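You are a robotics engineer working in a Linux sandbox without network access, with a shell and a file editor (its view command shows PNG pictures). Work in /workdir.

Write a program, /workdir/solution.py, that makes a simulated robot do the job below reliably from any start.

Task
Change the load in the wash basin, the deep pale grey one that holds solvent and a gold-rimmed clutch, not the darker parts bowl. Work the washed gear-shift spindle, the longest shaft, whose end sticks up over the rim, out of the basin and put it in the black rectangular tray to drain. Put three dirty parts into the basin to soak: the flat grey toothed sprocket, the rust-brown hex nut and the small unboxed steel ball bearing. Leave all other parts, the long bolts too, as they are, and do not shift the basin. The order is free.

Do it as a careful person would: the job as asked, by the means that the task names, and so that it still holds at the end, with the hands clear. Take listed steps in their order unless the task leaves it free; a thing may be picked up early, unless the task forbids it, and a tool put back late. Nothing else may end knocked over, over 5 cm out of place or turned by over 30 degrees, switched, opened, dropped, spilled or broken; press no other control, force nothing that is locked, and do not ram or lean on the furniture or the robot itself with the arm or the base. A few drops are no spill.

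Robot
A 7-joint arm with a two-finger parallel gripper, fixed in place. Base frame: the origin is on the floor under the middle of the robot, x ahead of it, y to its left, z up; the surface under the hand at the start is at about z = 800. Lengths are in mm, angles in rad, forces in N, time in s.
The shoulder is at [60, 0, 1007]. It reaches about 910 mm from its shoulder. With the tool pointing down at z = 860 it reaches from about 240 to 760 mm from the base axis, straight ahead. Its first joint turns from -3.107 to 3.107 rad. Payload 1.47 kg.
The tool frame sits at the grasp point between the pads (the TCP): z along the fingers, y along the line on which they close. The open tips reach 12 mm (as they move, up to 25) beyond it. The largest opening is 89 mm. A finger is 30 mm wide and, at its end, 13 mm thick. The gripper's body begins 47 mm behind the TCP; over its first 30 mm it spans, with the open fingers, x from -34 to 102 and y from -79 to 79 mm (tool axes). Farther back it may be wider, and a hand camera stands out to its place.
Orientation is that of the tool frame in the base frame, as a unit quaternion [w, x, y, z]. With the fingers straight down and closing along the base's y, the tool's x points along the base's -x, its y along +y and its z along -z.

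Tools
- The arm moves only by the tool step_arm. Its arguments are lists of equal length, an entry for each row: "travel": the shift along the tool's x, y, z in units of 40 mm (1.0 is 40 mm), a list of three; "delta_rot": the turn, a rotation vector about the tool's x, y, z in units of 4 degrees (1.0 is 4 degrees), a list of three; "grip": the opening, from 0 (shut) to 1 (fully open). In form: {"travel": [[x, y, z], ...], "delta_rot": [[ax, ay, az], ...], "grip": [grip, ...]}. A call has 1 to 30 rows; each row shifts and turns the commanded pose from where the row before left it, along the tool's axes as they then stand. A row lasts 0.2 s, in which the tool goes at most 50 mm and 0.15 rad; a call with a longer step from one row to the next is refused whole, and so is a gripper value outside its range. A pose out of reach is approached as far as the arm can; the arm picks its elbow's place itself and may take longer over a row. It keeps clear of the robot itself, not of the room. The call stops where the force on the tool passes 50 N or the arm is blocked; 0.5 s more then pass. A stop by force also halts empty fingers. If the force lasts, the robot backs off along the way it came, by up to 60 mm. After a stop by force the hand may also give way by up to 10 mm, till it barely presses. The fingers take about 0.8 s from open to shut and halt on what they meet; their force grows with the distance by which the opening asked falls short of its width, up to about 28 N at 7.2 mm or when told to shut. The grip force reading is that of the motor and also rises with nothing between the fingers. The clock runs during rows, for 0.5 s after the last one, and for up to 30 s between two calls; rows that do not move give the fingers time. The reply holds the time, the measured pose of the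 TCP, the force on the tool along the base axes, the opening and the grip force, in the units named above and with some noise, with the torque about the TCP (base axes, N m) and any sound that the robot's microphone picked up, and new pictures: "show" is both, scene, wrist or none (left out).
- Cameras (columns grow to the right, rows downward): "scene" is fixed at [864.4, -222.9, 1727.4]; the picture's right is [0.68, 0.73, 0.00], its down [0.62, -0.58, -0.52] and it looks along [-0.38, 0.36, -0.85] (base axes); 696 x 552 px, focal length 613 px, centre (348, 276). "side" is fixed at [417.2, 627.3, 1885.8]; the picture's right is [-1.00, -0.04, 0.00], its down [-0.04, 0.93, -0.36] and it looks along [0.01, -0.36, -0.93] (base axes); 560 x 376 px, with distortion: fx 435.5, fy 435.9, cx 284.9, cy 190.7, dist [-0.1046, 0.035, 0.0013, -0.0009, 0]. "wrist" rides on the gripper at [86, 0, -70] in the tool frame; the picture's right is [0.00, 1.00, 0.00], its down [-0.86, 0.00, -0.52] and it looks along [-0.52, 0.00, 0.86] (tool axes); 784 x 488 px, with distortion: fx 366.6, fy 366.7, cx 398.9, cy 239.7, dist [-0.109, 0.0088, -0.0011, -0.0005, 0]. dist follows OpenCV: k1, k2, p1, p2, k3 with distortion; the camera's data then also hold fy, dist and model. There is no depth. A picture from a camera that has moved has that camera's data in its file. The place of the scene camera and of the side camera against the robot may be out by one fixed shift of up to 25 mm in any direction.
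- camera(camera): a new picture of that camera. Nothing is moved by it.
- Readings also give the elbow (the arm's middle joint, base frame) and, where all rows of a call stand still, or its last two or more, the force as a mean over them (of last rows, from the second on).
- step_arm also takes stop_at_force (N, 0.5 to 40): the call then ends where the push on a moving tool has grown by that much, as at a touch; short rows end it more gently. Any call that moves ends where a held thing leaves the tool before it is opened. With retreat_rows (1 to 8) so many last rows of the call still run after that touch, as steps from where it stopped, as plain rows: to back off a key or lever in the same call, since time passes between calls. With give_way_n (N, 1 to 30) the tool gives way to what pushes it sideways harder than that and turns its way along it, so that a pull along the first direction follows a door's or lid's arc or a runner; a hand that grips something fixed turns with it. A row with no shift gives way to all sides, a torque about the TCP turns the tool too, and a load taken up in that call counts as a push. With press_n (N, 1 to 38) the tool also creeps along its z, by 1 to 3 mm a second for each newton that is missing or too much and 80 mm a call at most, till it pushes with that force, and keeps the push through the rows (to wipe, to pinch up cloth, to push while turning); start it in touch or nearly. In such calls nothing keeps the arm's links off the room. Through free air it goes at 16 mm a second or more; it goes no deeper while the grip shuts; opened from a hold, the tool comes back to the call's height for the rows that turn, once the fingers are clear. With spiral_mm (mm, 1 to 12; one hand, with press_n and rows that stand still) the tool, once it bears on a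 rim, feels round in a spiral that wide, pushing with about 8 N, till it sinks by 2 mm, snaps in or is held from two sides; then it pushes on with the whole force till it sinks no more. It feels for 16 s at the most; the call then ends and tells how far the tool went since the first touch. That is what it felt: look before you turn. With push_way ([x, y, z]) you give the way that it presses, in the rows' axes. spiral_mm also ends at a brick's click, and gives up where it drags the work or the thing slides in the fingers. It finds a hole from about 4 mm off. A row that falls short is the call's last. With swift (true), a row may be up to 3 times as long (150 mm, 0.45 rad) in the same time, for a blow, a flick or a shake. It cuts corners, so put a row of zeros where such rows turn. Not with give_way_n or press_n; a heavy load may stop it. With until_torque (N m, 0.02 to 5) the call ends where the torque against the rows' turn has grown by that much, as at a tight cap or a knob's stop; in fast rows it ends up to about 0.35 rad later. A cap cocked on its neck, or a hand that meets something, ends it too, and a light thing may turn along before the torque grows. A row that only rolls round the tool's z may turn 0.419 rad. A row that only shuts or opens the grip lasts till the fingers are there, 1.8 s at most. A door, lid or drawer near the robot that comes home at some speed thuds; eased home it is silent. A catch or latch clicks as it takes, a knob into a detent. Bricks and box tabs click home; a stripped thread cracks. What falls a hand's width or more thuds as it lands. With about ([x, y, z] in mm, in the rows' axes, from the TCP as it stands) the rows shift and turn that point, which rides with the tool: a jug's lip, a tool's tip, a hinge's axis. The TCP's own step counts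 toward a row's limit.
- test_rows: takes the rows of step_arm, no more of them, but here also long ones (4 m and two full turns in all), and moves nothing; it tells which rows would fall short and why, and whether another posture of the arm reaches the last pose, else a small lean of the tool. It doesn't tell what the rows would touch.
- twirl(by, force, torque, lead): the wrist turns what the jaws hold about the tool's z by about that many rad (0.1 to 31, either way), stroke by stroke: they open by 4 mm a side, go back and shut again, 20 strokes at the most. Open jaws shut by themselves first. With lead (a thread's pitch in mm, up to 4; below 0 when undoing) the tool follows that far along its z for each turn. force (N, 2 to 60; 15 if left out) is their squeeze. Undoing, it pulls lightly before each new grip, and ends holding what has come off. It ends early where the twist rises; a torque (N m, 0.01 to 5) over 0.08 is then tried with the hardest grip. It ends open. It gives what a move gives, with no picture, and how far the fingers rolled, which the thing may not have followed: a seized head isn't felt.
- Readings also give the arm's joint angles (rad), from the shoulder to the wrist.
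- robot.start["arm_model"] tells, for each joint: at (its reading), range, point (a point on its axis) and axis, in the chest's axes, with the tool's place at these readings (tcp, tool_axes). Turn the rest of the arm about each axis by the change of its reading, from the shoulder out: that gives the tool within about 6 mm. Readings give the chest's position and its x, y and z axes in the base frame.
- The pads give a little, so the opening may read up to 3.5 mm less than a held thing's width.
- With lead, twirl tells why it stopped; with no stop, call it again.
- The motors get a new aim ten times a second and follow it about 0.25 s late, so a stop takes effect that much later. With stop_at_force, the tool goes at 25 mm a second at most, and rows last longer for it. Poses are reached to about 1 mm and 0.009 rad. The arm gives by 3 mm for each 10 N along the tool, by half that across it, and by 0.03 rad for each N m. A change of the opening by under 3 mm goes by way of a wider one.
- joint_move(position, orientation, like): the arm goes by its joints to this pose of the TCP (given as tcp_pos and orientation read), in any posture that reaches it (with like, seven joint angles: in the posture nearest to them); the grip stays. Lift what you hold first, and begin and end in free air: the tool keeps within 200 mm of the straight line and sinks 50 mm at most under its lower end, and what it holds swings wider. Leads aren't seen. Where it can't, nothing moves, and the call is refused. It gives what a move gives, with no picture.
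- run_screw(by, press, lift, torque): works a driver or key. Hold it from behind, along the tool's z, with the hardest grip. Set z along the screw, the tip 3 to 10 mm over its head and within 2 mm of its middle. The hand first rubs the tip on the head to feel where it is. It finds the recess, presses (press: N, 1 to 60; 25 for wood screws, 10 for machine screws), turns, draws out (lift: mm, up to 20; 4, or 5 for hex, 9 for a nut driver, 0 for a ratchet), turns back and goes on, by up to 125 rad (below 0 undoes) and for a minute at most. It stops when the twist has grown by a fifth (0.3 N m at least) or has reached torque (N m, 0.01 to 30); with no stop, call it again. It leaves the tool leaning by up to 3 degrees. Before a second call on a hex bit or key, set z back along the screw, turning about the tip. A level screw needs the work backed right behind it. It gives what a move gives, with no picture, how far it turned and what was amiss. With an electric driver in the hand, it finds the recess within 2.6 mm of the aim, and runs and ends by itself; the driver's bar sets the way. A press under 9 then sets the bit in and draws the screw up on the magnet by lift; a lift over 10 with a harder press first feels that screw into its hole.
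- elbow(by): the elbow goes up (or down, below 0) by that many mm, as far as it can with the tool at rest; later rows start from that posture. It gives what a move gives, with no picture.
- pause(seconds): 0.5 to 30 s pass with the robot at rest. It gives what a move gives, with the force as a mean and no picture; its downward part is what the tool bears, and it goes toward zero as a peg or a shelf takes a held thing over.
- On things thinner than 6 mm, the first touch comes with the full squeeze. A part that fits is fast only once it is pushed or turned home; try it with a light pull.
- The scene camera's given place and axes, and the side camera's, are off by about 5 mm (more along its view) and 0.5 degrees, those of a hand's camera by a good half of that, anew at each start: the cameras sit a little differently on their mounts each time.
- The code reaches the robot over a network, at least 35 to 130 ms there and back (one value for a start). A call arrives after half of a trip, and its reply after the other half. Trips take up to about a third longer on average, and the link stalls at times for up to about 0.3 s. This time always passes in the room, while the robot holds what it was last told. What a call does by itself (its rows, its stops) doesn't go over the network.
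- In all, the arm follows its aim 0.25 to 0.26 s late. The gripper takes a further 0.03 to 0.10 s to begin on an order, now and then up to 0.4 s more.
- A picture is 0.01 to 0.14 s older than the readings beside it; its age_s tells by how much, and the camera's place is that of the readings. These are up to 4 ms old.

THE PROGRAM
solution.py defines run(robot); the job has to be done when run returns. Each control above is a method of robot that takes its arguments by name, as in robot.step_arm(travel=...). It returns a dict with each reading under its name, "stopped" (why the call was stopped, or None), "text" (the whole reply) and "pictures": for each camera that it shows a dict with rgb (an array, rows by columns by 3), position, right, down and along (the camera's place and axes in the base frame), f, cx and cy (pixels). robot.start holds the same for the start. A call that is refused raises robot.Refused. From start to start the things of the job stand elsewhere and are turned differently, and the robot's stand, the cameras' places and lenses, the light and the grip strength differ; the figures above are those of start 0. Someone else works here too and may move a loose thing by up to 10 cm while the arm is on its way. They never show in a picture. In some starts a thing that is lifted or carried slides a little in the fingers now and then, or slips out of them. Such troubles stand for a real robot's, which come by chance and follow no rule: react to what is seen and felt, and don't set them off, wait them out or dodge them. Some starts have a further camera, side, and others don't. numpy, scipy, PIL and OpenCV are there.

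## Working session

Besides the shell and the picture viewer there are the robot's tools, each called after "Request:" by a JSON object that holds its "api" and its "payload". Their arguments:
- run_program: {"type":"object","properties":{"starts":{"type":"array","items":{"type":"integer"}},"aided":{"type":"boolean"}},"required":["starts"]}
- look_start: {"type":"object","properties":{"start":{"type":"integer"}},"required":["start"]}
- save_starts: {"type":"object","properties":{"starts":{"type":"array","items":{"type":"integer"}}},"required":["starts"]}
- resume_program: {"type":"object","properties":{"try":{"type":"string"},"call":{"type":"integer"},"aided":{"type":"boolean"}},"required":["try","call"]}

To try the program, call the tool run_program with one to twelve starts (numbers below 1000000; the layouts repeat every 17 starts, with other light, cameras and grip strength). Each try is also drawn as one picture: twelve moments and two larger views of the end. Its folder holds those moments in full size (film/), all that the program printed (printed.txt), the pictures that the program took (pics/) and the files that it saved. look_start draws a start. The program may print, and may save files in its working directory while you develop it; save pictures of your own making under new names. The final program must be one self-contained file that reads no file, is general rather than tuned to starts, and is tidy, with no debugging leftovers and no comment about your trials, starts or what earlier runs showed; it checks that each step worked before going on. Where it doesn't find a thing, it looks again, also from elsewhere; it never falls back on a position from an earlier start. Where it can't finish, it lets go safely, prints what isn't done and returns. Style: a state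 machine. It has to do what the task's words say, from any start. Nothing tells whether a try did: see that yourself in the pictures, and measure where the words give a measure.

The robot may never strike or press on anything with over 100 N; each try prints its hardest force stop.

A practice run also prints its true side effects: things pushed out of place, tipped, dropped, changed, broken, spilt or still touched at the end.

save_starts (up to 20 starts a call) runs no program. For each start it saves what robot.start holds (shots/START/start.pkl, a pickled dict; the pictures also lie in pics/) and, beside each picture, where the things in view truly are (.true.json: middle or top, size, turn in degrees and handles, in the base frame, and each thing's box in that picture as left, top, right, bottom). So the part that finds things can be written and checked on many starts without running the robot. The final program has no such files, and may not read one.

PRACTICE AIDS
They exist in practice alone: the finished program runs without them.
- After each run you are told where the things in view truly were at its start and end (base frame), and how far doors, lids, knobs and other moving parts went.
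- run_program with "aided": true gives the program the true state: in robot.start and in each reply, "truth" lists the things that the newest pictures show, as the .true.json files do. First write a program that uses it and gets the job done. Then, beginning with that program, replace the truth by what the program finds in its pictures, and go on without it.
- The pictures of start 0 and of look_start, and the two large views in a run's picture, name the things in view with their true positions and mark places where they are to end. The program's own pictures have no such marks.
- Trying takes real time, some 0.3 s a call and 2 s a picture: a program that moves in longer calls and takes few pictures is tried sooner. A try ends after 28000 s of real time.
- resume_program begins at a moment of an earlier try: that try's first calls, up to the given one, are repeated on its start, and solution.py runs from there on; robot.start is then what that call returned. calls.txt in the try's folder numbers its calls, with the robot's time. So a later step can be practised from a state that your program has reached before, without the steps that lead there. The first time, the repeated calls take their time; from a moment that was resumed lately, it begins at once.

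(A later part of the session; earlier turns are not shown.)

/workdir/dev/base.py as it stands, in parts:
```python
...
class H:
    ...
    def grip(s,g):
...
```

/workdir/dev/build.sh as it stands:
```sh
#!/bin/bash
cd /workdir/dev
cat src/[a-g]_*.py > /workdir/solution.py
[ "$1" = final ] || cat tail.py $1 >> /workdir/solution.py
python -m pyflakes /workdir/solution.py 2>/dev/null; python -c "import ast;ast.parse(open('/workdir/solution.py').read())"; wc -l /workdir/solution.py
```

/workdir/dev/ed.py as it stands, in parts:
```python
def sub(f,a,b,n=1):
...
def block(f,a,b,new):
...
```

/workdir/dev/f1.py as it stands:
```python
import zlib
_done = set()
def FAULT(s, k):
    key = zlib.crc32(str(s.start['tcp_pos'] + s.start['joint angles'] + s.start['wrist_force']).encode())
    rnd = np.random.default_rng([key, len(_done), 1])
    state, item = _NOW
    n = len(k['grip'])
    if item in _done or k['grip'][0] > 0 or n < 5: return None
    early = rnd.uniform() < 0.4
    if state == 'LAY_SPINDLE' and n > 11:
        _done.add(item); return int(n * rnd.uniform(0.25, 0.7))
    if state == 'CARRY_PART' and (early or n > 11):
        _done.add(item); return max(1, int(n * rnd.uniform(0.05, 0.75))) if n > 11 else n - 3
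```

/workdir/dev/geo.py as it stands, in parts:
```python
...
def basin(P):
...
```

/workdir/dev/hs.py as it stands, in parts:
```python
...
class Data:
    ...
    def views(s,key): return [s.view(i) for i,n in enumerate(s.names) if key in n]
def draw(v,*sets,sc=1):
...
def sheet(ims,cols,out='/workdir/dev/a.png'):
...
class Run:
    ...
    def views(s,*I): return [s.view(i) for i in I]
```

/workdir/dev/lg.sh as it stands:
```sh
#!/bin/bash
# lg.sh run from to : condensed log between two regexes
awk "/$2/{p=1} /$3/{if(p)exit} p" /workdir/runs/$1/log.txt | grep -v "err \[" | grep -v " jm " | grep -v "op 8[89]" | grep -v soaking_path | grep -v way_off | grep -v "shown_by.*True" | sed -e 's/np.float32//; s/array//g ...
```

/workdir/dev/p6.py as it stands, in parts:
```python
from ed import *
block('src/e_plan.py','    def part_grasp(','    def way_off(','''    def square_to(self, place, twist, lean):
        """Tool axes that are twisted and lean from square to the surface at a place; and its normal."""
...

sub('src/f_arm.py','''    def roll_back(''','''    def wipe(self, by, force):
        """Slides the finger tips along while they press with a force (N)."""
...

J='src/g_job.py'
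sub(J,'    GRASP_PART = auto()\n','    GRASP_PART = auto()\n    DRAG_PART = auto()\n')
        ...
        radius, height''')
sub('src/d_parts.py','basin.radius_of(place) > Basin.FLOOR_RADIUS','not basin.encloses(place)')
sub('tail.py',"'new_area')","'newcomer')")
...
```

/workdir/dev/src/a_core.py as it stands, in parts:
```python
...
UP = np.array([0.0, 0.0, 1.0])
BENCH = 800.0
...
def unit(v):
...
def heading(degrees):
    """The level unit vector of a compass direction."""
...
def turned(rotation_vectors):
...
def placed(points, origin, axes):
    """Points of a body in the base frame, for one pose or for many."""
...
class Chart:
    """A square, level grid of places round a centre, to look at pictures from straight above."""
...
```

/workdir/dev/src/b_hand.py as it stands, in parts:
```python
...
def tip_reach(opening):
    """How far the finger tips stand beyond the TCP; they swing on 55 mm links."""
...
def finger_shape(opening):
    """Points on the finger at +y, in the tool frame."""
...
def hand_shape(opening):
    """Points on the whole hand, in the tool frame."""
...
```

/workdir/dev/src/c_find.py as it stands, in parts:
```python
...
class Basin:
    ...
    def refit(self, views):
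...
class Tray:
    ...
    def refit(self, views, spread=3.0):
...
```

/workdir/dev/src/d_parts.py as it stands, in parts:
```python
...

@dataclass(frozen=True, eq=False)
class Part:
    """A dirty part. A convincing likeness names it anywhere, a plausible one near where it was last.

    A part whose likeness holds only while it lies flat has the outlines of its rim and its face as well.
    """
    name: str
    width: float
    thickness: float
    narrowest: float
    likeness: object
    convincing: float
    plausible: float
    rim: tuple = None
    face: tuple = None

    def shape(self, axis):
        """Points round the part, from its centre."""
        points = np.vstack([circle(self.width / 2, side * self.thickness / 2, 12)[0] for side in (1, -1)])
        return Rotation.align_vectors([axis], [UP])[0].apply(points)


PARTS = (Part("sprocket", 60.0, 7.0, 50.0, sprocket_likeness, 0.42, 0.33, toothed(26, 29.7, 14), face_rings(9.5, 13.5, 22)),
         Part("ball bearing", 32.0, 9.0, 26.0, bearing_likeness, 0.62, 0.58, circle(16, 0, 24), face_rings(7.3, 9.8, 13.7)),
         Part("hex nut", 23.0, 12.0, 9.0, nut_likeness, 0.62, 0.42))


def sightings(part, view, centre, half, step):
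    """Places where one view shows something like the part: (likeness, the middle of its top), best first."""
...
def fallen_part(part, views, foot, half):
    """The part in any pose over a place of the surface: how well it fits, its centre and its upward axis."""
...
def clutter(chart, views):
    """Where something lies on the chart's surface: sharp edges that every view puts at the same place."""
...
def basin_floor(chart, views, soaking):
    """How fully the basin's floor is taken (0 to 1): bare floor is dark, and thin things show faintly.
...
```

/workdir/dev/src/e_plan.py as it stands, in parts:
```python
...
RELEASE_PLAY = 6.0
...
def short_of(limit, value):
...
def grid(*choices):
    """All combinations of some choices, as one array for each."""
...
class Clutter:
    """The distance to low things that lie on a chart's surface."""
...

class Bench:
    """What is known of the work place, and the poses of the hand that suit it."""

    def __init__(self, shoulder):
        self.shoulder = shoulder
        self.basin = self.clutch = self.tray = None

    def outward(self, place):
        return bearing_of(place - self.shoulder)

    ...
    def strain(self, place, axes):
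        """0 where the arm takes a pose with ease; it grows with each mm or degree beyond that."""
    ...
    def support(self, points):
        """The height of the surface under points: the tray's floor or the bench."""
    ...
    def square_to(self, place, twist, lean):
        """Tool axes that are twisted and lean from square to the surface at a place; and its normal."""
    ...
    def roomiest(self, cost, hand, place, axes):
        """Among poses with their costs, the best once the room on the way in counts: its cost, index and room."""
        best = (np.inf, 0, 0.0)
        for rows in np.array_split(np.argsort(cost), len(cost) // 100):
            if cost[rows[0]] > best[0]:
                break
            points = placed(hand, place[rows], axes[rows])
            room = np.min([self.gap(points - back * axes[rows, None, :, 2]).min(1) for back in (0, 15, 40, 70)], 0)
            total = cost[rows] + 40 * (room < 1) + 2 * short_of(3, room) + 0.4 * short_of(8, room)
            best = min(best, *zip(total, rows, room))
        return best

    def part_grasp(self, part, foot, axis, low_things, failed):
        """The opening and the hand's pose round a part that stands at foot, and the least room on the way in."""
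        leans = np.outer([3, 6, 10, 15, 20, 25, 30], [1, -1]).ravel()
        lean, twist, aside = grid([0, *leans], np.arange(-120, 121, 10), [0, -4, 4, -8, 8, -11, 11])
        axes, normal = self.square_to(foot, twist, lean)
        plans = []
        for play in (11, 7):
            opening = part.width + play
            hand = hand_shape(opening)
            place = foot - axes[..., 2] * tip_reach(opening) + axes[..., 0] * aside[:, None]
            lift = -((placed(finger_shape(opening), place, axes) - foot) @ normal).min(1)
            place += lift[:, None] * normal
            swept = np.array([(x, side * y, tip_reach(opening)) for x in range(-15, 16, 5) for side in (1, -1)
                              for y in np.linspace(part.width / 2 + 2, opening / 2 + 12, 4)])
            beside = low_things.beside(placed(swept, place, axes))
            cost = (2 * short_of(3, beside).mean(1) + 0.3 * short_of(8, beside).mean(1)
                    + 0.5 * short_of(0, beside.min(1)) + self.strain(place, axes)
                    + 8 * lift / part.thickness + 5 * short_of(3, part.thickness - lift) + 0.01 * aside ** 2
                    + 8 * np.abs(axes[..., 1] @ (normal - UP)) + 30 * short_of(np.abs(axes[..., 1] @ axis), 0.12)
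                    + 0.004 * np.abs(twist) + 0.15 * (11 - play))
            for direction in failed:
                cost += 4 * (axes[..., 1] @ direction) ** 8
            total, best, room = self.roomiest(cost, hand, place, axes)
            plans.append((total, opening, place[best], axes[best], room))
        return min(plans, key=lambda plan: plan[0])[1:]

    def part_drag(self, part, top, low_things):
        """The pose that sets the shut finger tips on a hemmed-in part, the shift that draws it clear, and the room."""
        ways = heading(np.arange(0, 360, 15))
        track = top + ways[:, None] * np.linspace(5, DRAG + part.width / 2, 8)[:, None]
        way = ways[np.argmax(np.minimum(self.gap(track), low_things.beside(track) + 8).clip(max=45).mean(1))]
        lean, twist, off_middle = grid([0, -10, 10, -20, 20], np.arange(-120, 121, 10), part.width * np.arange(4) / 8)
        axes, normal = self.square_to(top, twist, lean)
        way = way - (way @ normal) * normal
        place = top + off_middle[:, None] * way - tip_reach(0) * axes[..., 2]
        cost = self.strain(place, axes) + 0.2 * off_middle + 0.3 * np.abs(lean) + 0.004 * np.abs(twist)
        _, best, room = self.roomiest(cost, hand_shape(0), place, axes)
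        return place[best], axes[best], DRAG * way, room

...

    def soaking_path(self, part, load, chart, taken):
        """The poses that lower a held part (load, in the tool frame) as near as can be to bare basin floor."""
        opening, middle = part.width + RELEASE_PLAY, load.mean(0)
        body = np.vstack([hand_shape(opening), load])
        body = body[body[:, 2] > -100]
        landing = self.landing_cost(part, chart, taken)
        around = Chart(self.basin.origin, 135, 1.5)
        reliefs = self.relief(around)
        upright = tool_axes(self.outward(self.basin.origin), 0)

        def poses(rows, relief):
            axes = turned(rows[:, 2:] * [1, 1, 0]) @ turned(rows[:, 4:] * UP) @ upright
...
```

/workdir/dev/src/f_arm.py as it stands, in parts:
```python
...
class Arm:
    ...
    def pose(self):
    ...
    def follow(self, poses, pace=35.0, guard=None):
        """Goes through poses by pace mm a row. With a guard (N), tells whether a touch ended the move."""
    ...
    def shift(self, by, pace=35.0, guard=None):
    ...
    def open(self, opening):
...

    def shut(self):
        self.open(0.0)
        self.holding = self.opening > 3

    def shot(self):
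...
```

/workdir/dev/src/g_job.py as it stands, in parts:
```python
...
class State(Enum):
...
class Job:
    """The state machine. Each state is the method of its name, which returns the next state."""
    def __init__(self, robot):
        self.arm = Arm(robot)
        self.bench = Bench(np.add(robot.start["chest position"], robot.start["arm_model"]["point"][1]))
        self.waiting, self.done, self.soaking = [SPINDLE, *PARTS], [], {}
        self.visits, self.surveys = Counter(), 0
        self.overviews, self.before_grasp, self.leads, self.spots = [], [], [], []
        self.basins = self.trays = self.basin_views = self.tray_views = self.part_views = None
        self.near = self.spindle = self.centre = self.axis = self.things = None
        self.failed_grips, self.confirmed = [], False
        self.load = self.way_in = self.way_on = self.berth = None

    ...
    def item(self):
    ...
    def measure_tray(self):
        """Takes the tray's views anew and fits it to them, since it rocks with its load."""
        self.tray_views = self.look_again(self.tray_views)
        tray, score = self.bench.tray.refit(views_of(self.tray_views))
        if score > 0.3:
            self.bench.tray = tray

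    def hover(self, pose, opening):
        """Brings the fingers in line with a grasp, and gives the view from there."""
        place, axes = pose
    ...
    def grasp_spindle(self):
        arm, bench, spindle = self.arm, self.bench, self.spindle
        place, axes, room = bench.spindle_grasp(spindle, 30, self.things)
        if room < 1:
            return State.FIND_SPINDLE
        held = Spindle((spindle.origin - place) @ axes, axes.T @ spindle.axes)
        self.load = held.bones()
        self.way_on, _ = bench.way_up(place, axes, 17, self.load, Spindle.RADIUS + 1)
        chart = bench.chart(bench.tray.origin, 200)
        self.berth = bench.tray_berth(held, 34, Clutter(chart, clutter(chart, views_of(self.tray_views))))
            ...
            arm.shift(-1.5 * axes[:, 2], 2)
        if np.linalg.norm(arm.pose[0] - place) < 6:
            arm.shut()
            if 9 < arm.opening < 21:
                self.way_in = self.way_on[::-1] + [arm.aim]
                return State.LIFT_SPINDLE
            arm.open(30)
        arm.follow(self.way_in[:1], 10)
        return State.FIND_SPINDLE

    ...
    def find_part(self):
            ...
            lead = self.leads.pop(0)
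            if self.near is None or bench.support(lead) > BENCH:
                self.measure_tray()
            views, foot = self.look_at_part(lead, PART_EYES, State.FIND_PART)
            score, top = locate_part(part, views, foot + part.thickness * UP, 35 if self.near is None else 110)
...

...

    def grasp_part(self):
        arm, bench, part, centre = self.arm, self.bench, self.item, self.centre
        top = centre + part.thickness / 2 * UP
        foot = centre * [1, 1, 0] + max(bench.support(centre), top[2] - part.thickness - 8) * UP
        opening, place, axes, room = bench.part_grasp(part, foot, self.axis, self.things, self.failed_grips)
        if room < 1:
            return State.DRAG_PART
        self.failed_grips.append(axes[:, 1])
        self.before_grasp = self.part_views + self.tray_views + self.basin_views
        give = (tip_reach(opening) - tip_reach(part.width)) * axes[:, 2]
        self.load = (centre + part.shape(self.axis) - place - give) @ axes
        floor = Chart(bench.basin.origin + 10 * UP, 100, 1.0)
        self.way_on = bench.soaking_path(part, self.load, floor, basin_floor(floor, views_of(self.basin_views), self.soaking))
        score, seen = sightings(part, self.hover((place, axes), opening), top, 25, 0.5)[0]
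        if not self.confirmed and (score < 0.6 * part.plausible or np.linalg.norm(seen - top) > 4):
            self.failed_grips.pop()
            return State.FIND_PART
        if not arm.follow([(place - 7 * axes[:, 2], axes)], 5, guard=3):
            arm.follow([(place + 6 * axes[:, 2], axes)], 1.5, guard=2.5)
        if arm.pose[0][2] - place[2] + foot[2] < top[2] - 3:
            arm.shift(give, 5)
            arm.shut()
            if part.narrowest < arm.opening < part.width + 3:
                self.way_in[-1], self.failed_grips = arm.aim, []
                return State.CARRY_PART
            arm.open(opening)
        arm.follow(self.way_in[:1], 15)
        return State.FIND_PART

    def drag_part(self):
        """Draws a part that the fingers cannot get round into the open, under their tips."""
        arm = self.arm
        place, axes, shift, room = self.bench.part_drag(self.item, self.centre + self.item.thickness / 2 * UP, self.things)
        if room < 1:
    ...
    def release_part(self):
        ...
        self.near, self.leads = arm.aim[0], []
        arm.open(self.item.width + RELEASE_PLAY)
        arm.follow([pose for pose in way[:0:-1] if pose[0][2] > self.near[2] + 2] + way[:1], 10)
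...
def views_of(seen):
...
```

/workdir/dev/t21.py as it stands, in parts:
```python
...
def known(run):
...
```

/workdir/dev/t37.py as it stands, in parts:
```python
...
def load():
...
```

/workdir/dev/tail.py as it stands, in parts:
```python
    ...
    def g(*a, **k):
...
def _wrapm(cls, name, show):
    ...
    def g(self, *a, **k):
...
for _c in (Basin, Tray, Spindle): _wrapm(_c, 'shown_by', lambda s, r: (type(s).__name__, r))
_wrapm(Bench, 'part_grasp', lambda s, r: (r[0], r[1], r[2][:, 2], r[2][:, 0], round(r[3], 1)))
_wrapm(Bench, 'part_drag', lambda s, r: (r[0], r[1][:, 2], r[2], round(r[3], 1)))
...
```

```bash
cd /workdir/dev; cat ed.py; python - <<'E'
from ed import *
sub('src/d_parts.py','''        return Rotation.align_vectors([axis], [UP])[0].apply(points)
''','''        return Rotation.align_vectors([axis], [UP])[0].apply(points)

    def summit(self, axis):
        """The middle of the part's highest face or edge, from its centre."""
        points = self.shape(axis)
        return points[points[:, 2] > points[:, 2].max() - 3].mean(0)
''')
sub('src/e_plan.py','''class Bench:
''','''@dataclass
class Grasp:
    """A pose of the hand round a part, and the least room on the way to it."""
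    place: np.ndarray
    axes: np.ndarray
    room: float
    opening: float
    narrowest: float
    width: float
    may_stop_short: float
    feel_beyond: float


class Bench:
''')
block('src/e_plan.py','    def part_grasp(self','    def part_drag(self','''    def part_grasp(self, part, centre, axis, low_things, failed):
        """The grasp across the part's rim, or else across its faces; None if there is no room for either."""
        grasp = self.rim_grasp(part, centre, axis, low_things, failed)
        if grasp.room < 2 and axis[2] < 0.7:
            grasp = max(grasp, self.face_grasp(part, centre, axis), key=lambda plan: plan.room)
        return grasp if grasp.room > 1 else None

    def rim_grasp(self, part, centre, axis, low_things, failed):
        """The fingers on both ends of a level diameter, in other directions than those that have failed."""
        top = centre[2] + part.thickness / 2
        foot = centre * [1, 1, 0] + max(self.support(centre), top - part.thickness - 8) * UP
        leans = np.outer([3, 6, 10, 15, 20, 25, 30], [1, -1]).ravel()
        lean, twist, aside = grid([0, *leans], np.arange(-120, 121, 5), [0, -4, 4, -8, 8, -11, 11])
        axes, normal = self.square_to(foot, twist, lean)
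        askew = np.abs(axes[..., 1] @ axis)
        lean, twist, aside, axes, askew = (values[askew < 0.2] for values in (lean, twist, aside, axes, askew))
        plans = []
        for play in (11, 7):
            opening = part.width + play
            place = foot - axes[..., 2] * tip_reach(opening) + axes[..., 0] * aside[:, None]
            lift = -((placed(finger_shape(opening), place, axes) - foot) @ normal).min(1)
            place += lift[:, None] * normal
            swept = np.array([(x, side * y, tip_reach(opening)) for x in range(-15, 16, 5) for side in (1, -1)
                              for y in np.linspace(part.width / 2 + 2, opening / 2 + 12, 4)])
            beside = low_things.beside(placed(swept, place, axes))
            cost = (2 * short_of(3, beside).mean(1) + 0.3 * short_of(8, beside).mean(1)
                    + 0.5 * short_of(0, beside.min(1)) + self.strain(place, axes)
                    + 8 * lift / part.thickness + 5 * short_of(3, part.thickness - lift) + 0.01 * aside ** 2
                    + 8 * np.abs(axes[..., 1] @ (normal - UP)) + 30 * short_of(askew, 0.12)
                    + 0.004 * np.abs(twist) + 0.15 * (11 - play))
            for direction in failed:
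                cost += 4 * (axes[..., 1] @ direction) ** 8
            total, best, room = self.roomiest(cost, hand_shape(opening), place, axes)
            plans.append((total, Grasp(place[best], axes[best], room, opening, part.narrowest, part.width,
                                       top - foot[2] - 3, 6.0)))
        return min(plans, key=lambda plan: plan[0])[1]

    def face_grasp(self, part, centre, axis):
        """The fingers on both faces of a part that stands on edge, reaching as deep over it as there is room."""
        opening = part.thickness + 16
        side, lean, upright, depth = grid([1, -1], np.arange(-30, 31, 10), [0, 0.3, 0.6], np.arange(8, 21, 2))
        y = side[:, None] * unit(axis - (upright * axis[2])[:, None] * UP)
        z = np.einsum("nij,nj->ni", turned(lean[:, None] * y), unit(np.cross(y, np.cross(y, UP))))
        axes = np.stack([np.cross(y, z), y, z], -1)
        place = centre + (depth - part.width / 2)[:, None] * unit(z - (z @ axis)[:, None] * axis) - tip_reach(opening) * z
        cost = self.strain(place, axes) + 0.3 * (20 - depth) + 0.03 * np.abs(lean) + 4 * upright
        _, best, room = self.roomiest(cost, hand_shape(opening), place, axes)
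        return Grasp(place[best], axes[best], room, opening, part.thickness - 3.5, part.thickness + 2, depth[best] - 6, 0.0)

''')
sub('src/e_plan.py','np.array_split(np.argsort(cost), len(cost) // 100)','np.array_split(np.argsort(cost), len(cost) // 100 + 1)')
sub('src/e_plan.py','''    def soaking_path(self, part, load, chart, taken):
        """The poses that lower a held part (load, in the tool frame) as near as can be to bare basin floor."""
        opening, middle = part.width + RELEASE_PLAY, load.mean(0)
''','''    def soaking_path(self, part, load, opening, chart, taken):
        """The poses that lower a held part (load, in the tool frame) as near as can be to bare basin floor."""
        middle = load.mean(0)
''')
sub('src/f_arm.py','''    def shut(self):
        self.open(0.0)
        self.holding = self.opening > 3
''','''    def grip(self, narrowest, widest):
        """Shuts the fingers, but no further than needed to find a thing of such a width; tells whether they hold one."""
        for opening in (max(narrowest - 4, 0.0), 0.0):
            self.open(opening)
            if not narrowest < self.opening < widest:
                return False
        self.holding = True
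        return True
''')
sub('src/g_job.py','''            arm.shut()
            if 9 < arm.opening < 21:
''','''            if arm.grip(9, 21):
''')
sub('src/g_job.py','''        if np.linalg.norm(arm.pose[0] - place) < 6:
            if arm.grip(9, 21):
                self.way_in = self.way_on[::-1] + [arm.aim]
                return State.LIFT_SPINDLE
            arm.open(30)
''','''        if np.linalg.norm(arm.pose[0] - place) < 6 and arm.grip(9, 21):
            self.way_in = self.way_on[::-1] + [arm.aim]
            return State.LIFT_SPINDLE
        arm.open(30)
''')
block('src/g_job.py','    def grasp_part(self','    def drag_part(self','''    def grasp_part(self):
        arm, bench, part, centre = self.arm, self.bench, self.item, self.centre
        grasp = self.grasp = bench.part_grasp(part, centre, self.axis, self.things, self.failed_grips)
        if grasp is None:
            return State.DRAG_PART
        place, axes, top = grasp.place, grasp.axes, centre + part.summit(self.axis)
        self.before_grasp = self.part_views + self.tray_views + self.basin_views
        give = (tip_reach(grasp.opening) - tip_reach(grasp.width)) * axes[:, 2]
        self.load = (centre + part.shape(self.axis) - place - give) @ axes
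        floor = Chart(bench.basin.origin + 10 * UP, 100, 1.0)
        taken = basin_floor(floor, views_of(self.basin_views), self.soaking)
        self.way_on = bench.soaking_path(part, self.load, grasp.width + RELEASE_PLAY, floor, taken)
        score, seen = sightings(part, self.hover((place, axes), grasp.opening), top, 25, 0.5)[0]
        if not self.confirmed and (score < 0.6 * part.plausible or np.linalg.norm(seen - top) > 4):
            return State.FIND_PART
        self.failed_grips.append(axes[:, 1])
        if not arm.follow([(place - 7 * axes[:, 2], axes)], 5, guard=3):
            arm.follow([(place + grasp.feel_beyond * axes[:, 2], axes)], 1.5, guard=2.5)
        if arm.pose[0][2] - place[2] < grasp.may_stop_short:
            arm.shift(give, 5)
            if arm.grip(grasp.narrowest, grasp.width + 3):
                self.way_in[-1], self.failed_grips = arm.aim, []
                return State.CARRY_PART
            arm.open(grasp.opening)
        arm.follow(self.way_in[:1], 15)
        return State.FIND_PART

''')
sub('src/g_job.py','self.centre + self.item.thickness / 2 * UP, self.things)','self.centre + self.item.summit(self.axis), self.things)')
sub('src/g_job.py','arm.open(self.item.width + RELEASE_PLAY)','arm.open(self.grasp.width + RELEASE_PLAY)')
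sub('src/g_job.py','self.load = self.way_in = self.way_on = self.berth = None','self.grasp = self.load = self.way_in = self.way_on = self.berth = None')
sub('tail.py',"_wrapm(Bench, 'part_grasp', lambda s, r: (r[0], r[1], r[2][:, 2], r[2][:, 0], round(r[3], 1)))","for _g in ('rim_grasp', 'face_grasp'): _wrapm(Bench, _g, lambda s, r: (r.opening, r.place, r.axes[:, 2], r.axes[:, 1], round(r.room, 1), round(r.may_stop_short, 1)))")
E
cat > t56.py <<'E'
from t21 import *
R=known('019_start39'); b=R.b; part=PARTS[0]
b.tray=b.tray.refit(R.views(29,30,31))[0]
V=R.views(41,42,43,44)
s,c,ax=fallen_part(part,V,np.array([608.5,212.6,b.support(np.array([608.5,212.6,815]))]),22); print(s,c,ax)
chart=b.chart(c,75); th=Clutter(chart,clutter(chart,V)&(np.linalg.norm((chart.places-c)[...,:2],axis=-1)>35))
t=time.time(); g=b.rim_grasp(part,c,ax,th,[]); print(g,time.time()-t); g=b.face_grasp(part,c,ax); print(g)
P=c+part.shape(ax); H=placed(hand_shape(g.opening),g.place,g.axes)
print(b.part_drag(part,c+part.summit(ax),th))
sheet([draw(v,P,H[H[:,2]<900]) for v in V],2)
E
python t56.py
```

```text
def sub(f,a,b,n=1):
    f='/workdir/dev/'+f; s=open(f).read(); assert s.count(a)>=1,(f,a); open(f,'w').write(s.replace(a,b,n))
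def block(f,a,b,new):
    f='/workdir/dev/'+f; s=open(f).read(); i=s.index(a); j=s.index(b,i+1) if b else len(s); open(f,'w').write(s[:i]+new+s[j:])
0.24383196768118165 [603.61 224.91 845.63] [-0.93  0.04  0.36]
Grasp(place=array([592.22, 226.24, 852.04]), axes=array([[ 1.  , -0.04,  0.02],
       [-0.04, -1.  , -0.05],
       [ 0.02,  0.05, -1.  ]]), room=np.float64(-1.445291841383856), opening=71.0, narrowest=50.0, width=60.0, may_stop_short=np.float64(12.0), feel_beyond=6.0) 2.147097587585449
Grasp(place=array([615.5 , 224.43, 890.76]), axes=array([[-0.04, -0.99, -0.15],
       [-1.  ,  0.04,  0.01],
       [ 0.  ,  0.15, -0.99]]), room=np.float64(0.8581398013095649), opening=23.0, narrowest=3.5, width=9.0, may_stop_short=np.int64(2), feel_beyond=0.0)
(array([614.6 , 225.69, 897.8 ]), array([[ 0.93,  0.38,  0.  ],
       [ 0.38, -0.93,  0.  ],
       [ 0.  ,  0.  , -1.  ]]), array([33.81,  9.06,  0.  ]), np.float64(10.304565046501827))
```

View /workdir/dev/a.png

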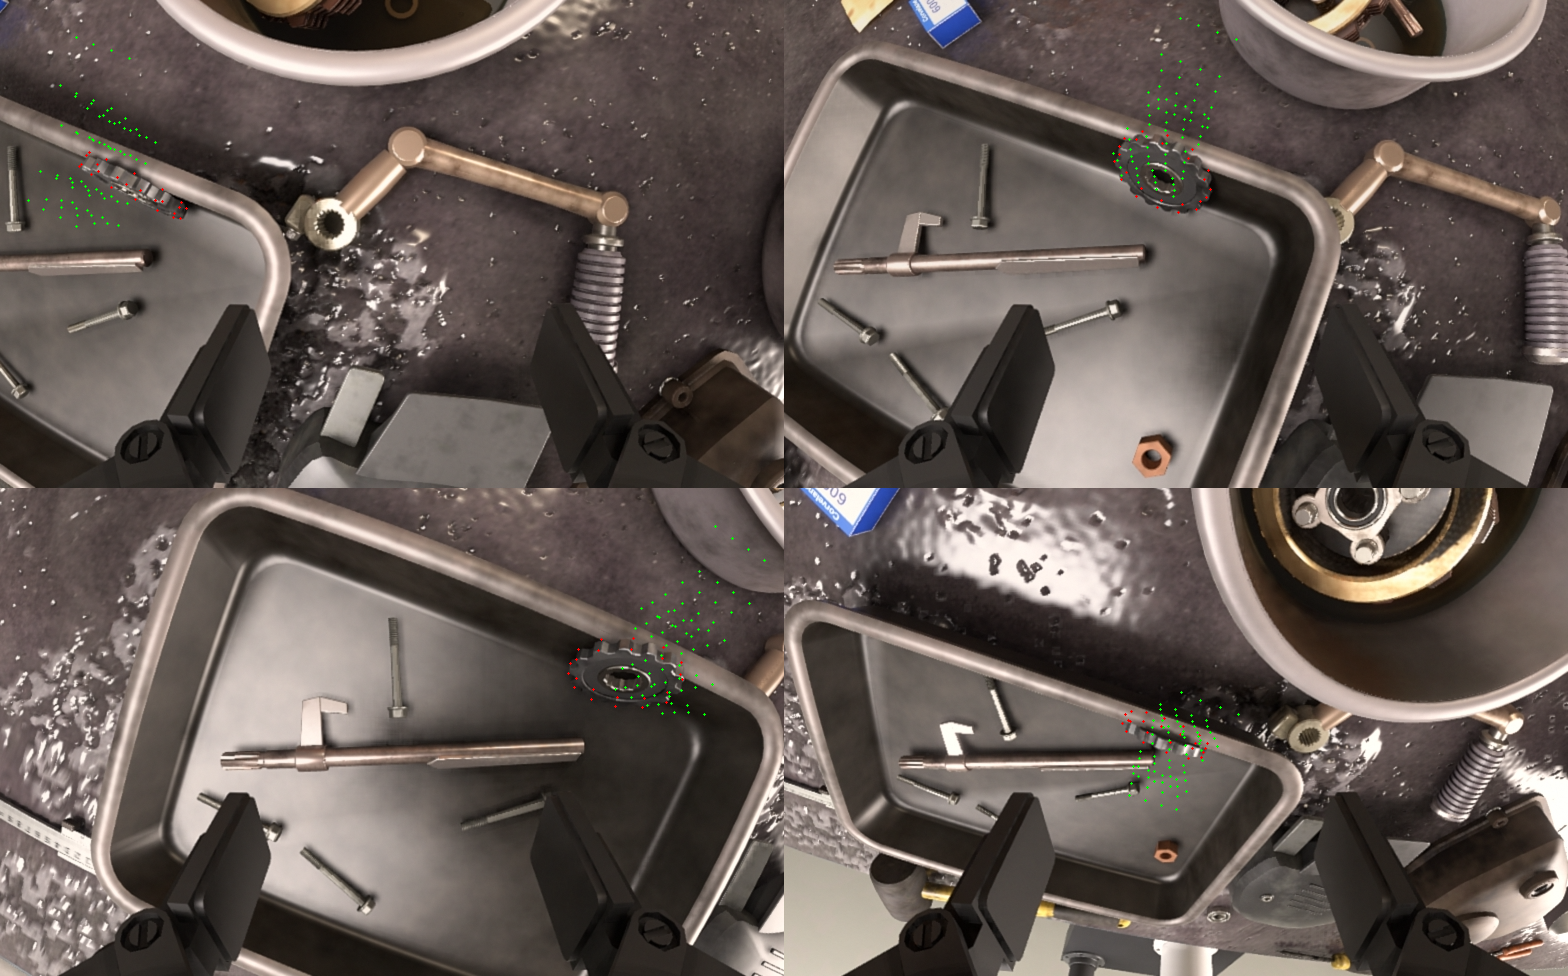

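```bash
cd /workdir/dev; df -h /workdir | tail -1; python - <<'E'
from ed import *
sub('src/e_plan.py','''    def part_drag(self, part, top, low_things):''','''    def part_drag(self, part, centre, axis, low_things):''')
sub('src/e_plan.py','''        ways = heading(np.arange(0, 360, 15))
        track = top + ways''','''        ways, top = heading(np.arange(0, 360, 15)), centre + part.summit(axis)
        track = centre + ways''')
sub('src/g_job.py','self.centre + self.item.summit(self.axis), self.things)','self.centre, self.axis, self.things)')
sub('src/e_plan.py','return grasp if grasp.room > 1 else None','return grasp if grasp.room > 0.5 else None')
E
cat > f2.py <<'E'
# resume harness: skip to a part that lies near a spot
_PRESET = dict(items=[PARTS[0]], spot=[608.5, 212.6, 815], drag=False)
_choose = Job.choose
def _c(self):
    if not getattr(self, 'preset', False):
        self.preset = True
        self.waiting = list(_PRESET['items']); self.near = np.array(_PRESET['spot'], float); self.centre = self.near
        self.spots = [self.near]
        if _PRESET['drag']:
            g = Bench.part_grasp; n = [0]
            def pg(*a):
                n[0] += 1
                return None if n[0] == 1 else g(*a)
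            Bench.part_grasp = pg
        return State.FIND_FALLEN_PART
    return _choose(self)
Job.choose = _c
E
./build.sh f2.py; sed -n 140,153p /workdir/runs/019_start39/calls.txt | cut -c1-100
```

```text
/dev/vda        252G  9.6G   72G  12% /
1968 /workdir/solution.py
140 296.1 s step_arm
141 297.1 s joint_move
142 297.2 s camera
143 299.6 s step_arm
144 300.7 s joint_move
145 300.8 s camera
146 303.2 s step_arm
147 304.6 s joint_move
148 304.6 s camera
149 307.2 s step_arm
150 308.1 s joint_move
151 308.2 s camera
152 336.1 s step_arm
153 336.9 s step_arm
```

Request:
{"api": "resume_program", "payload": {"try": "019_start39", "call": 151, "aided": true}}

```text
start 39: the program ran to its end; ended at 448 s after 76 calls; force stops 0; side effects: none; picture: runs/020_start39/film.png
truly, at the start (base frame, mm): gear-shift spindle middle [842.0, 155.0, 847.0], turned 50.0 degrees; drain tray middle [492.0, 300.0, 833.0], turned 180.0 degrees; front sprocket middle [451.0, 254.0, 812.0], turned -178.0 degrees; wash basin middle [804.0, 156.0, 846.0], turned 90.0 degrees; rusty nut middle [444.0, 170.0, 814.0], turned -178.0 degrees; worn ball bearing middle [309.0, 49.0, 804.0], turned 173.0 degrees; long flange bolt middle [417.0, 334.0, 811.0], turned -110.0 degrees; long flange bolt middle [502.0, 246.0, 816.0], turned -51.0 degrees; long flange bolt middle [433.0, 411.0, 812.0], turned -92.0 degrees; rubber mallet middle [260.0, 320.0, 829.0], turned 94.0 degrees; long flange bolt middle [562.0, 347.0, 820.0], turned -156.0 degrees; worn ball bearing inner race middle [309.0, 49.0, 804.0], turned to 0.0 degrees (shut 0.0, open 360.0)
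truly, at the end (base frame, mm): gear-shift spindle middle [522.0, 329.0, 824.0], turned 115.0 degrees; drain tray middle [493.0, 301.0, 833.0], turned 180.0 degrees; front sprocket middle [778.0, 118.0, 809.0], turned 42.0 degrees; wash basin middle [804.0, 156.0, 846.0], turned 90.0 degrees; rusty nut middle [445.0, 170.0, 821.0], turned -178.0 degrees; worn ball bearing middle [309.0, 49.0, 804.0], turned 173.0 degrees; sprocket cover middle [468.0, 1.0, 825.0], turned 90.0 degrees; worn ball bearing inner race middle [309.0, 49.0, 804.0], turned to 0.0 degrees (shut 0.0, open 360.0); clutch cover middle [510.0, -252.0, 842.0], turned 90.0 degrees; long flange bolt middle [502.0, 247.0, 818.0], turned -51.0 degrees; kick-start lever boss middle [634.0, 114.0, 811.0], turned to -0.0 degrees (shut 0.0, open -95.0); kick-start lever middle [647.0, 1.0, 815.0], turned 90.0 degrees; flat screwdriver middle [225.0, -200.0, 815.0], turned 92.0 degrees
truly, parts that move: worn ball bearing inner race turns from 0 (shut) to 360 (open) degrees: 0 at the start, 0 to 0 on the way, 0 at the end; kick-start lever boss turns from 0 (shut) to -95 (open) degrees: -0 at the start, -0 to -0 on the way, -0 at the end; caliper slider slides from 0 (shut) to 150 (open) mm: -0 at the start, -0 to -0 on the way, -0 at the end; bearing box lid turns from 0 (shut) to 150 (open) degrees: -0 at the start, -0 to -0 on the way, -0 at the end; bearing box lid turns from 0 (shut) to 150 (open) degrees: -0 at the start, -0 to -0 on the way, -0 at the end; bearing box lid turns from 0 (shut) to 150 (open) degrees: -0 at the start, -0 to -0 on the way, -0 at the end; degreaser bottle trigger turns from 0 (shut) to 20 (open) degrees: -0 at the start, -0 to -0 on the way, -0 at the end
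Not done: the spindle is not in the tray.
Not done: the ball bearing is not in the basin.
Not done: the hex nut is not in the basin.
```

```bash
cd /workdir/dev; ./lg.sh 020_start39 "FIND_FALLEN" "XXX" 220 | head -50; grep soaking_path /workdir/runs/020_start39/log.txt; sed -i 's/drag=False/drag=True/' f2.py; ./build.sh f2.py
```

```text
FIND_FALLEN_PART 365.4 sprocket
 pic 12 pic 13 pic 14 pic 15 fallen_part [14.5] (0.43371986288152764, ([566.06, 219.53, 827.25]), ([ 0.29, -0.02, 0.96])) 
GRASP_PART 382.1 sprocket
 rim_grasp [0.5] 71.0 [561.91 221.84 833.77] [ 0.02 -0.05 -1. ] [-0.37 -0.93 0.03] 9.0 12.0
 . 50 step9 408.3 [560.0, 225.5, 926.6] F [-0.8, 0.4, 0.1] op 70.9  
 . 51 step5g5 409.9 [559.8, 225.0, 904.0] F [0.3, 0.5, 0.5] op 70.9  
 pic 16 . 54 step13g3 414.2 [560.9, 222.6, 841.4] F [-0.5, -0.4, 0.4] op 70.9  
 . 55 step9g2.5 416.3 [562.5, 221.6, 834.3] F [-0.8, -0.1, 0.8] op 70.9  STOP 7: guard
 . 56 step1 417.1 [561.4, 222.2, 836.4] F [-0.5, -0.2, -0.2] op 70.9  
 . 57 step1 418.1 [561.7, 222.6, 836.9] F [0.7, 0.5, 0.3] op 59.6  
 . 58 step1 418.9 [561.6, 222.4, 836.9] F [-0.2, 0.8, 1.1] op 59.6  
CARRY_PART 418.9 sprocket
 . 59 step6 420.8 [561.5, 222.2, 935.1] F [-0.2, -0.4, -0.2] op 59.6  
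 . 60 step14 424.2 [762.9, 91.7, 927.3] F [-0.2, -0.8, -0.7] op 58.9  
 pic 17 TRUE front sprocket [767.0, 98.0, 918.0] 44.0 176
RELEASE_PART 425.0 sprocket
 . 63 step12g3 428.2 [762.1, 91.9, 882.0] F [0.7, 0.1, -1.3] op 58.9  
 . 64 step1 429.2 [762.2, 91.8, 882.2] F [-0.3, 0.0, 0.0] op 65.9  
 . 65 step7 431.2 [763.1, 91.6, 927.6] F [-0.2, -0.6, -0.3] op 65.9  
CHECK_PART 431.2 sprocket
 pic 18 TRUE front sprocket [778.0, 118.0, 809.0] 42.0 178
 pic 19 pic 20 newcomer [2.7] (([777.17, 115.67, 812. ]), (0.43293417)) 
CHOOSE 440.4 
FINISH 440.4 
    soaking_path [8.7] array([-37.8 , -60.01,  58.5 ]) [ 0.13  0.13 -0.98] 6
1968 /workdir/solution.py
```

Request:
{"api": "resume_program", "payload": {"try": "019_start39", "call": 151, "aided": true}}

```text
start 39: the program ran to its end; ended at 493 s after 99 calls; force stops 0; side effects: none; picture: runs/021_start39/film.png
truly, at the start (base frame, mm): gear-shift spindle middle [842.0, 155.0, 847.0], turned 50.0 degrees; drain tray middle [492.0, 300.0, 833.0], turned 180.0 degrees; front sprocket middle [451.0, 254.0, 812.0], turned -178.0 degrees; wash basin middle [804.0, 156.0, 846.0], turned 90.0 degrees; rusty nut middle [444.0, 170.0, 814.0], turned -178.0 degrees; worn ball bearing middle [309.0, 49.0, 804.0], turned 173.0 degrees; long flange bolt middle [417.0, 334.0, 811.0], turned -110.0 degrees; long flange bolt middle [502.0, 246.0, 816.0], turned -51.0 degrees; long flange bolt middle [433.0, 411.0, 812.0], turned -92.0 degrees; rubber mallet middle [260.0, 320.0, 829.0], turned 94.0 degrees; long flange bolt middle [562.0, 347.0, 820.0], turned -156.0 degrees; worn ball bearing inner race middle [309.0, 49.0, 804.0], turned to 0.0 degrees (shut 0.0, open 360.0)
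truly, at the end (base frame, mm): gear-shift spindle middle [519.0, 333.0, 824.0], turned 115.0 degrees; drain tray middle [493.0, 301.0, 833.0], turned 180.0 degrees; front sprocket middle [783.0, 116.0, 809.0], turned 14.0 degrees; wash basin middle [804.0, 156.0, 846.0], turned 90.0 degrees; rusty nut middle [445.0, 170.0, 821.0], turned -178.0 degrees; worn ball bearing middle [309.0, 49.0, 804.0], turned 173.0 degrees; sprocket cover middle [468.0, 1.0, 825.0], turned 90.0 degrees; worn ball bearing inner race middle [309.0, 49.0, 804.0], turned to 0.0 degrees (shut 0.0, open 360.0); clutch cover middle [510.0, -252.0, 842.0], turned 90.0 degrees; long flange bolt middle [502.0, 247.0, 818.0], turned -51.0 degrees; kick-start lever boss middle [634.0, 114.0, 811.0], turned to 0.0 degrees (shut 0.0, open -95.0); kick-start lever middle [647.0, 1.0, 815.0], turned 90.0 degrees; flat screwdriver middle [225.0, -200.0, 815.0], turned 92.0 degrees
truly, parts that move: worn ball bearing inner race turns from 0 (shut) to 360 (open) degrees: 0 at the start, 0 to 0 on the way, 0 at the end; kick-start lever boss turns from 0 (shut) to -95 (open) degrees: -0 at the start, -0 to -0 on the way, 0 at the end; caliper slider slides from 0 (shut) to 150 (open) mm: -0 at the start, -0 to -0 on the way, -0 at the end; degreaser bottle trigger turns from 0 (shut) to 20 (open) degrees: -0 at the start, -0 to -0 on the way, -0 at the end; bearing box lid turns from 0 (shut) to 150 (open) degrees: -0 at the start, -0 to -0 on the way, -0 at the end
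Not done: the spindle is not in the tray.
Not done: the ball bearing is not in the basin.
Not done: the hex nut is not in the basin.
```

```bash
cd /workdir/dev; ./lg.sh 021_start39 "FIND_FALLEN" "CARRY" 220 | head -50; grep -m3 "TRUE front" /workdir/runs/021_start39/log.txt
```

```text
FIND_FALLEN_PART 366.0 sprocket
 pic 12 pic 13 pic 14 pic 15 fallen_part [13.8] (0.3245782716303892, ([565.79, 219.51, 826.66]), ([ 0.16, -0.15, 0.98])) 
GRASP_PART 382.8 sprocket
DRAG_PART 382.8 sprocket
 part_drag [0.2] [548.53 237.47 859.67] [ 0.02 -0.05 -1. ] [ 9.09 33.74 -1.37] 38.4
 . 50 step5 399.3 [547.0, 240.4, 930.9] F [0.3, -0.1, -0.6] op 0.3  
 . 51 step1g5 400.1 [547.2, 240.3, 930.9] F [-1.0, 0.3, -0.3] op 0.3  
 pic 16 . 54 step13g3 404.2 [548.4, 237.6, 866.8] F [0.4, -0.1, 0.3] op 0.3  
 . 55 step11g2.5 406.5 [548.7, 237.8, 857.7] F [0.5, -0.8, -0.3] op 0.3  STOP 9: guard
 . 56 step12 409.5 [557.8, 271.1, 855.0] F [0.5, 0.5, 3.2] op 0.3  
 . 57 step5 411.1 [557.6, 274.6, 913.3] F [0.2, 0.1, -0.6] op 0.3  
FIND_PART 411.1 sprocket
 pic 17 TRUE gear-shift spindle [519.0, 333.0, 824.0] 115.0 157
 TRUE front sprocket [575.0, 250.0, 824.0] -41.0 168
 pic 18 pic 19 refit [2.2] [492.66 298.64 809.42] [492.61 298.7 809.28] [-0.02 0.05 1. ] 0.65
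 pic 20 pic 21 locate_part [11.1] ((0.5681763), ([573.96, 249.97, 826.57])) 
GRASP_PART 428.6 sprocket
 rim_grasp [0.5] 71.0 [573.56 250.81 831.52] [ 0.02 -0.05 -1. ] [-0.07 -1. 0.04] 10.3 10.2
 . 73 step9 451.3 [571.9, 254.3, 926.3] F [0.2, 0.3, -1.1] op 71.0  
 . 74 step6g5 453.1 [571.9, 254.3, 901.6] F [-0.1, -0.1, 0.3] op 71.0  
 pic 22 . 77 step13g3 457.2 [573.0, 251.1, 838.5] F [0.7, -1.3, 0.6] op 71.0  
 . 78 step9g2.5 459.1 [573.6, 251.6, 833.6] F [0.3, 0.2, 1.1] op 71.0  STOP 6: guard
 . 79 step1 459.9 [572.8, 250.8, 835.8] F [-0.4, 0.2, 0.3] op 71.0  
 . 80 step1 460.9 [573.0, 251.4, 836.4] F [-0.1, 0.6, 1.3] op 59.3  
 . 81 step1 461.7 [573.0, 251.3, 836.4] F [0.0, 1.3, 1.1] op 59.3  
        TRUE front sprocket [567.0, 220.0, 827.0] -39.0 165
        TRUE front sprocket [575.0, 250.0, 824.0] -41.0 168
        TRUE front sprocket [764.0, 94.0, 934.0] 24.0 168
```

```bash
cd /workdir/dev; python - <<'E'
from ed import *
sub('src/g_job.py','''        """Takes the tray's views anew and fits it to them, since it rocks with its load."""
''','''        """Takes the tray's views anew and fits it to them, since it rocks with its load; tells whether it is still there."""
''')
sub('src/g_job.py','''        if score > 0.3:
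            self.bench.tray = tray

    def hover''','''        if score > 0.3:
            self.bench.tray = tray
        return score > 0.3

    def hover''')
sub('src/g_job.py','''            if self.near is None or bench.support(lead) > BENCH:
                self.measure_tray()
''','''            if (self.near is None or bench.support(lead) > BENCH) and not self.measure_tray():
                return State.SURVEY
''')
E
./build.sh f1.py
```

```text
1965 /workdir/solution.py
```

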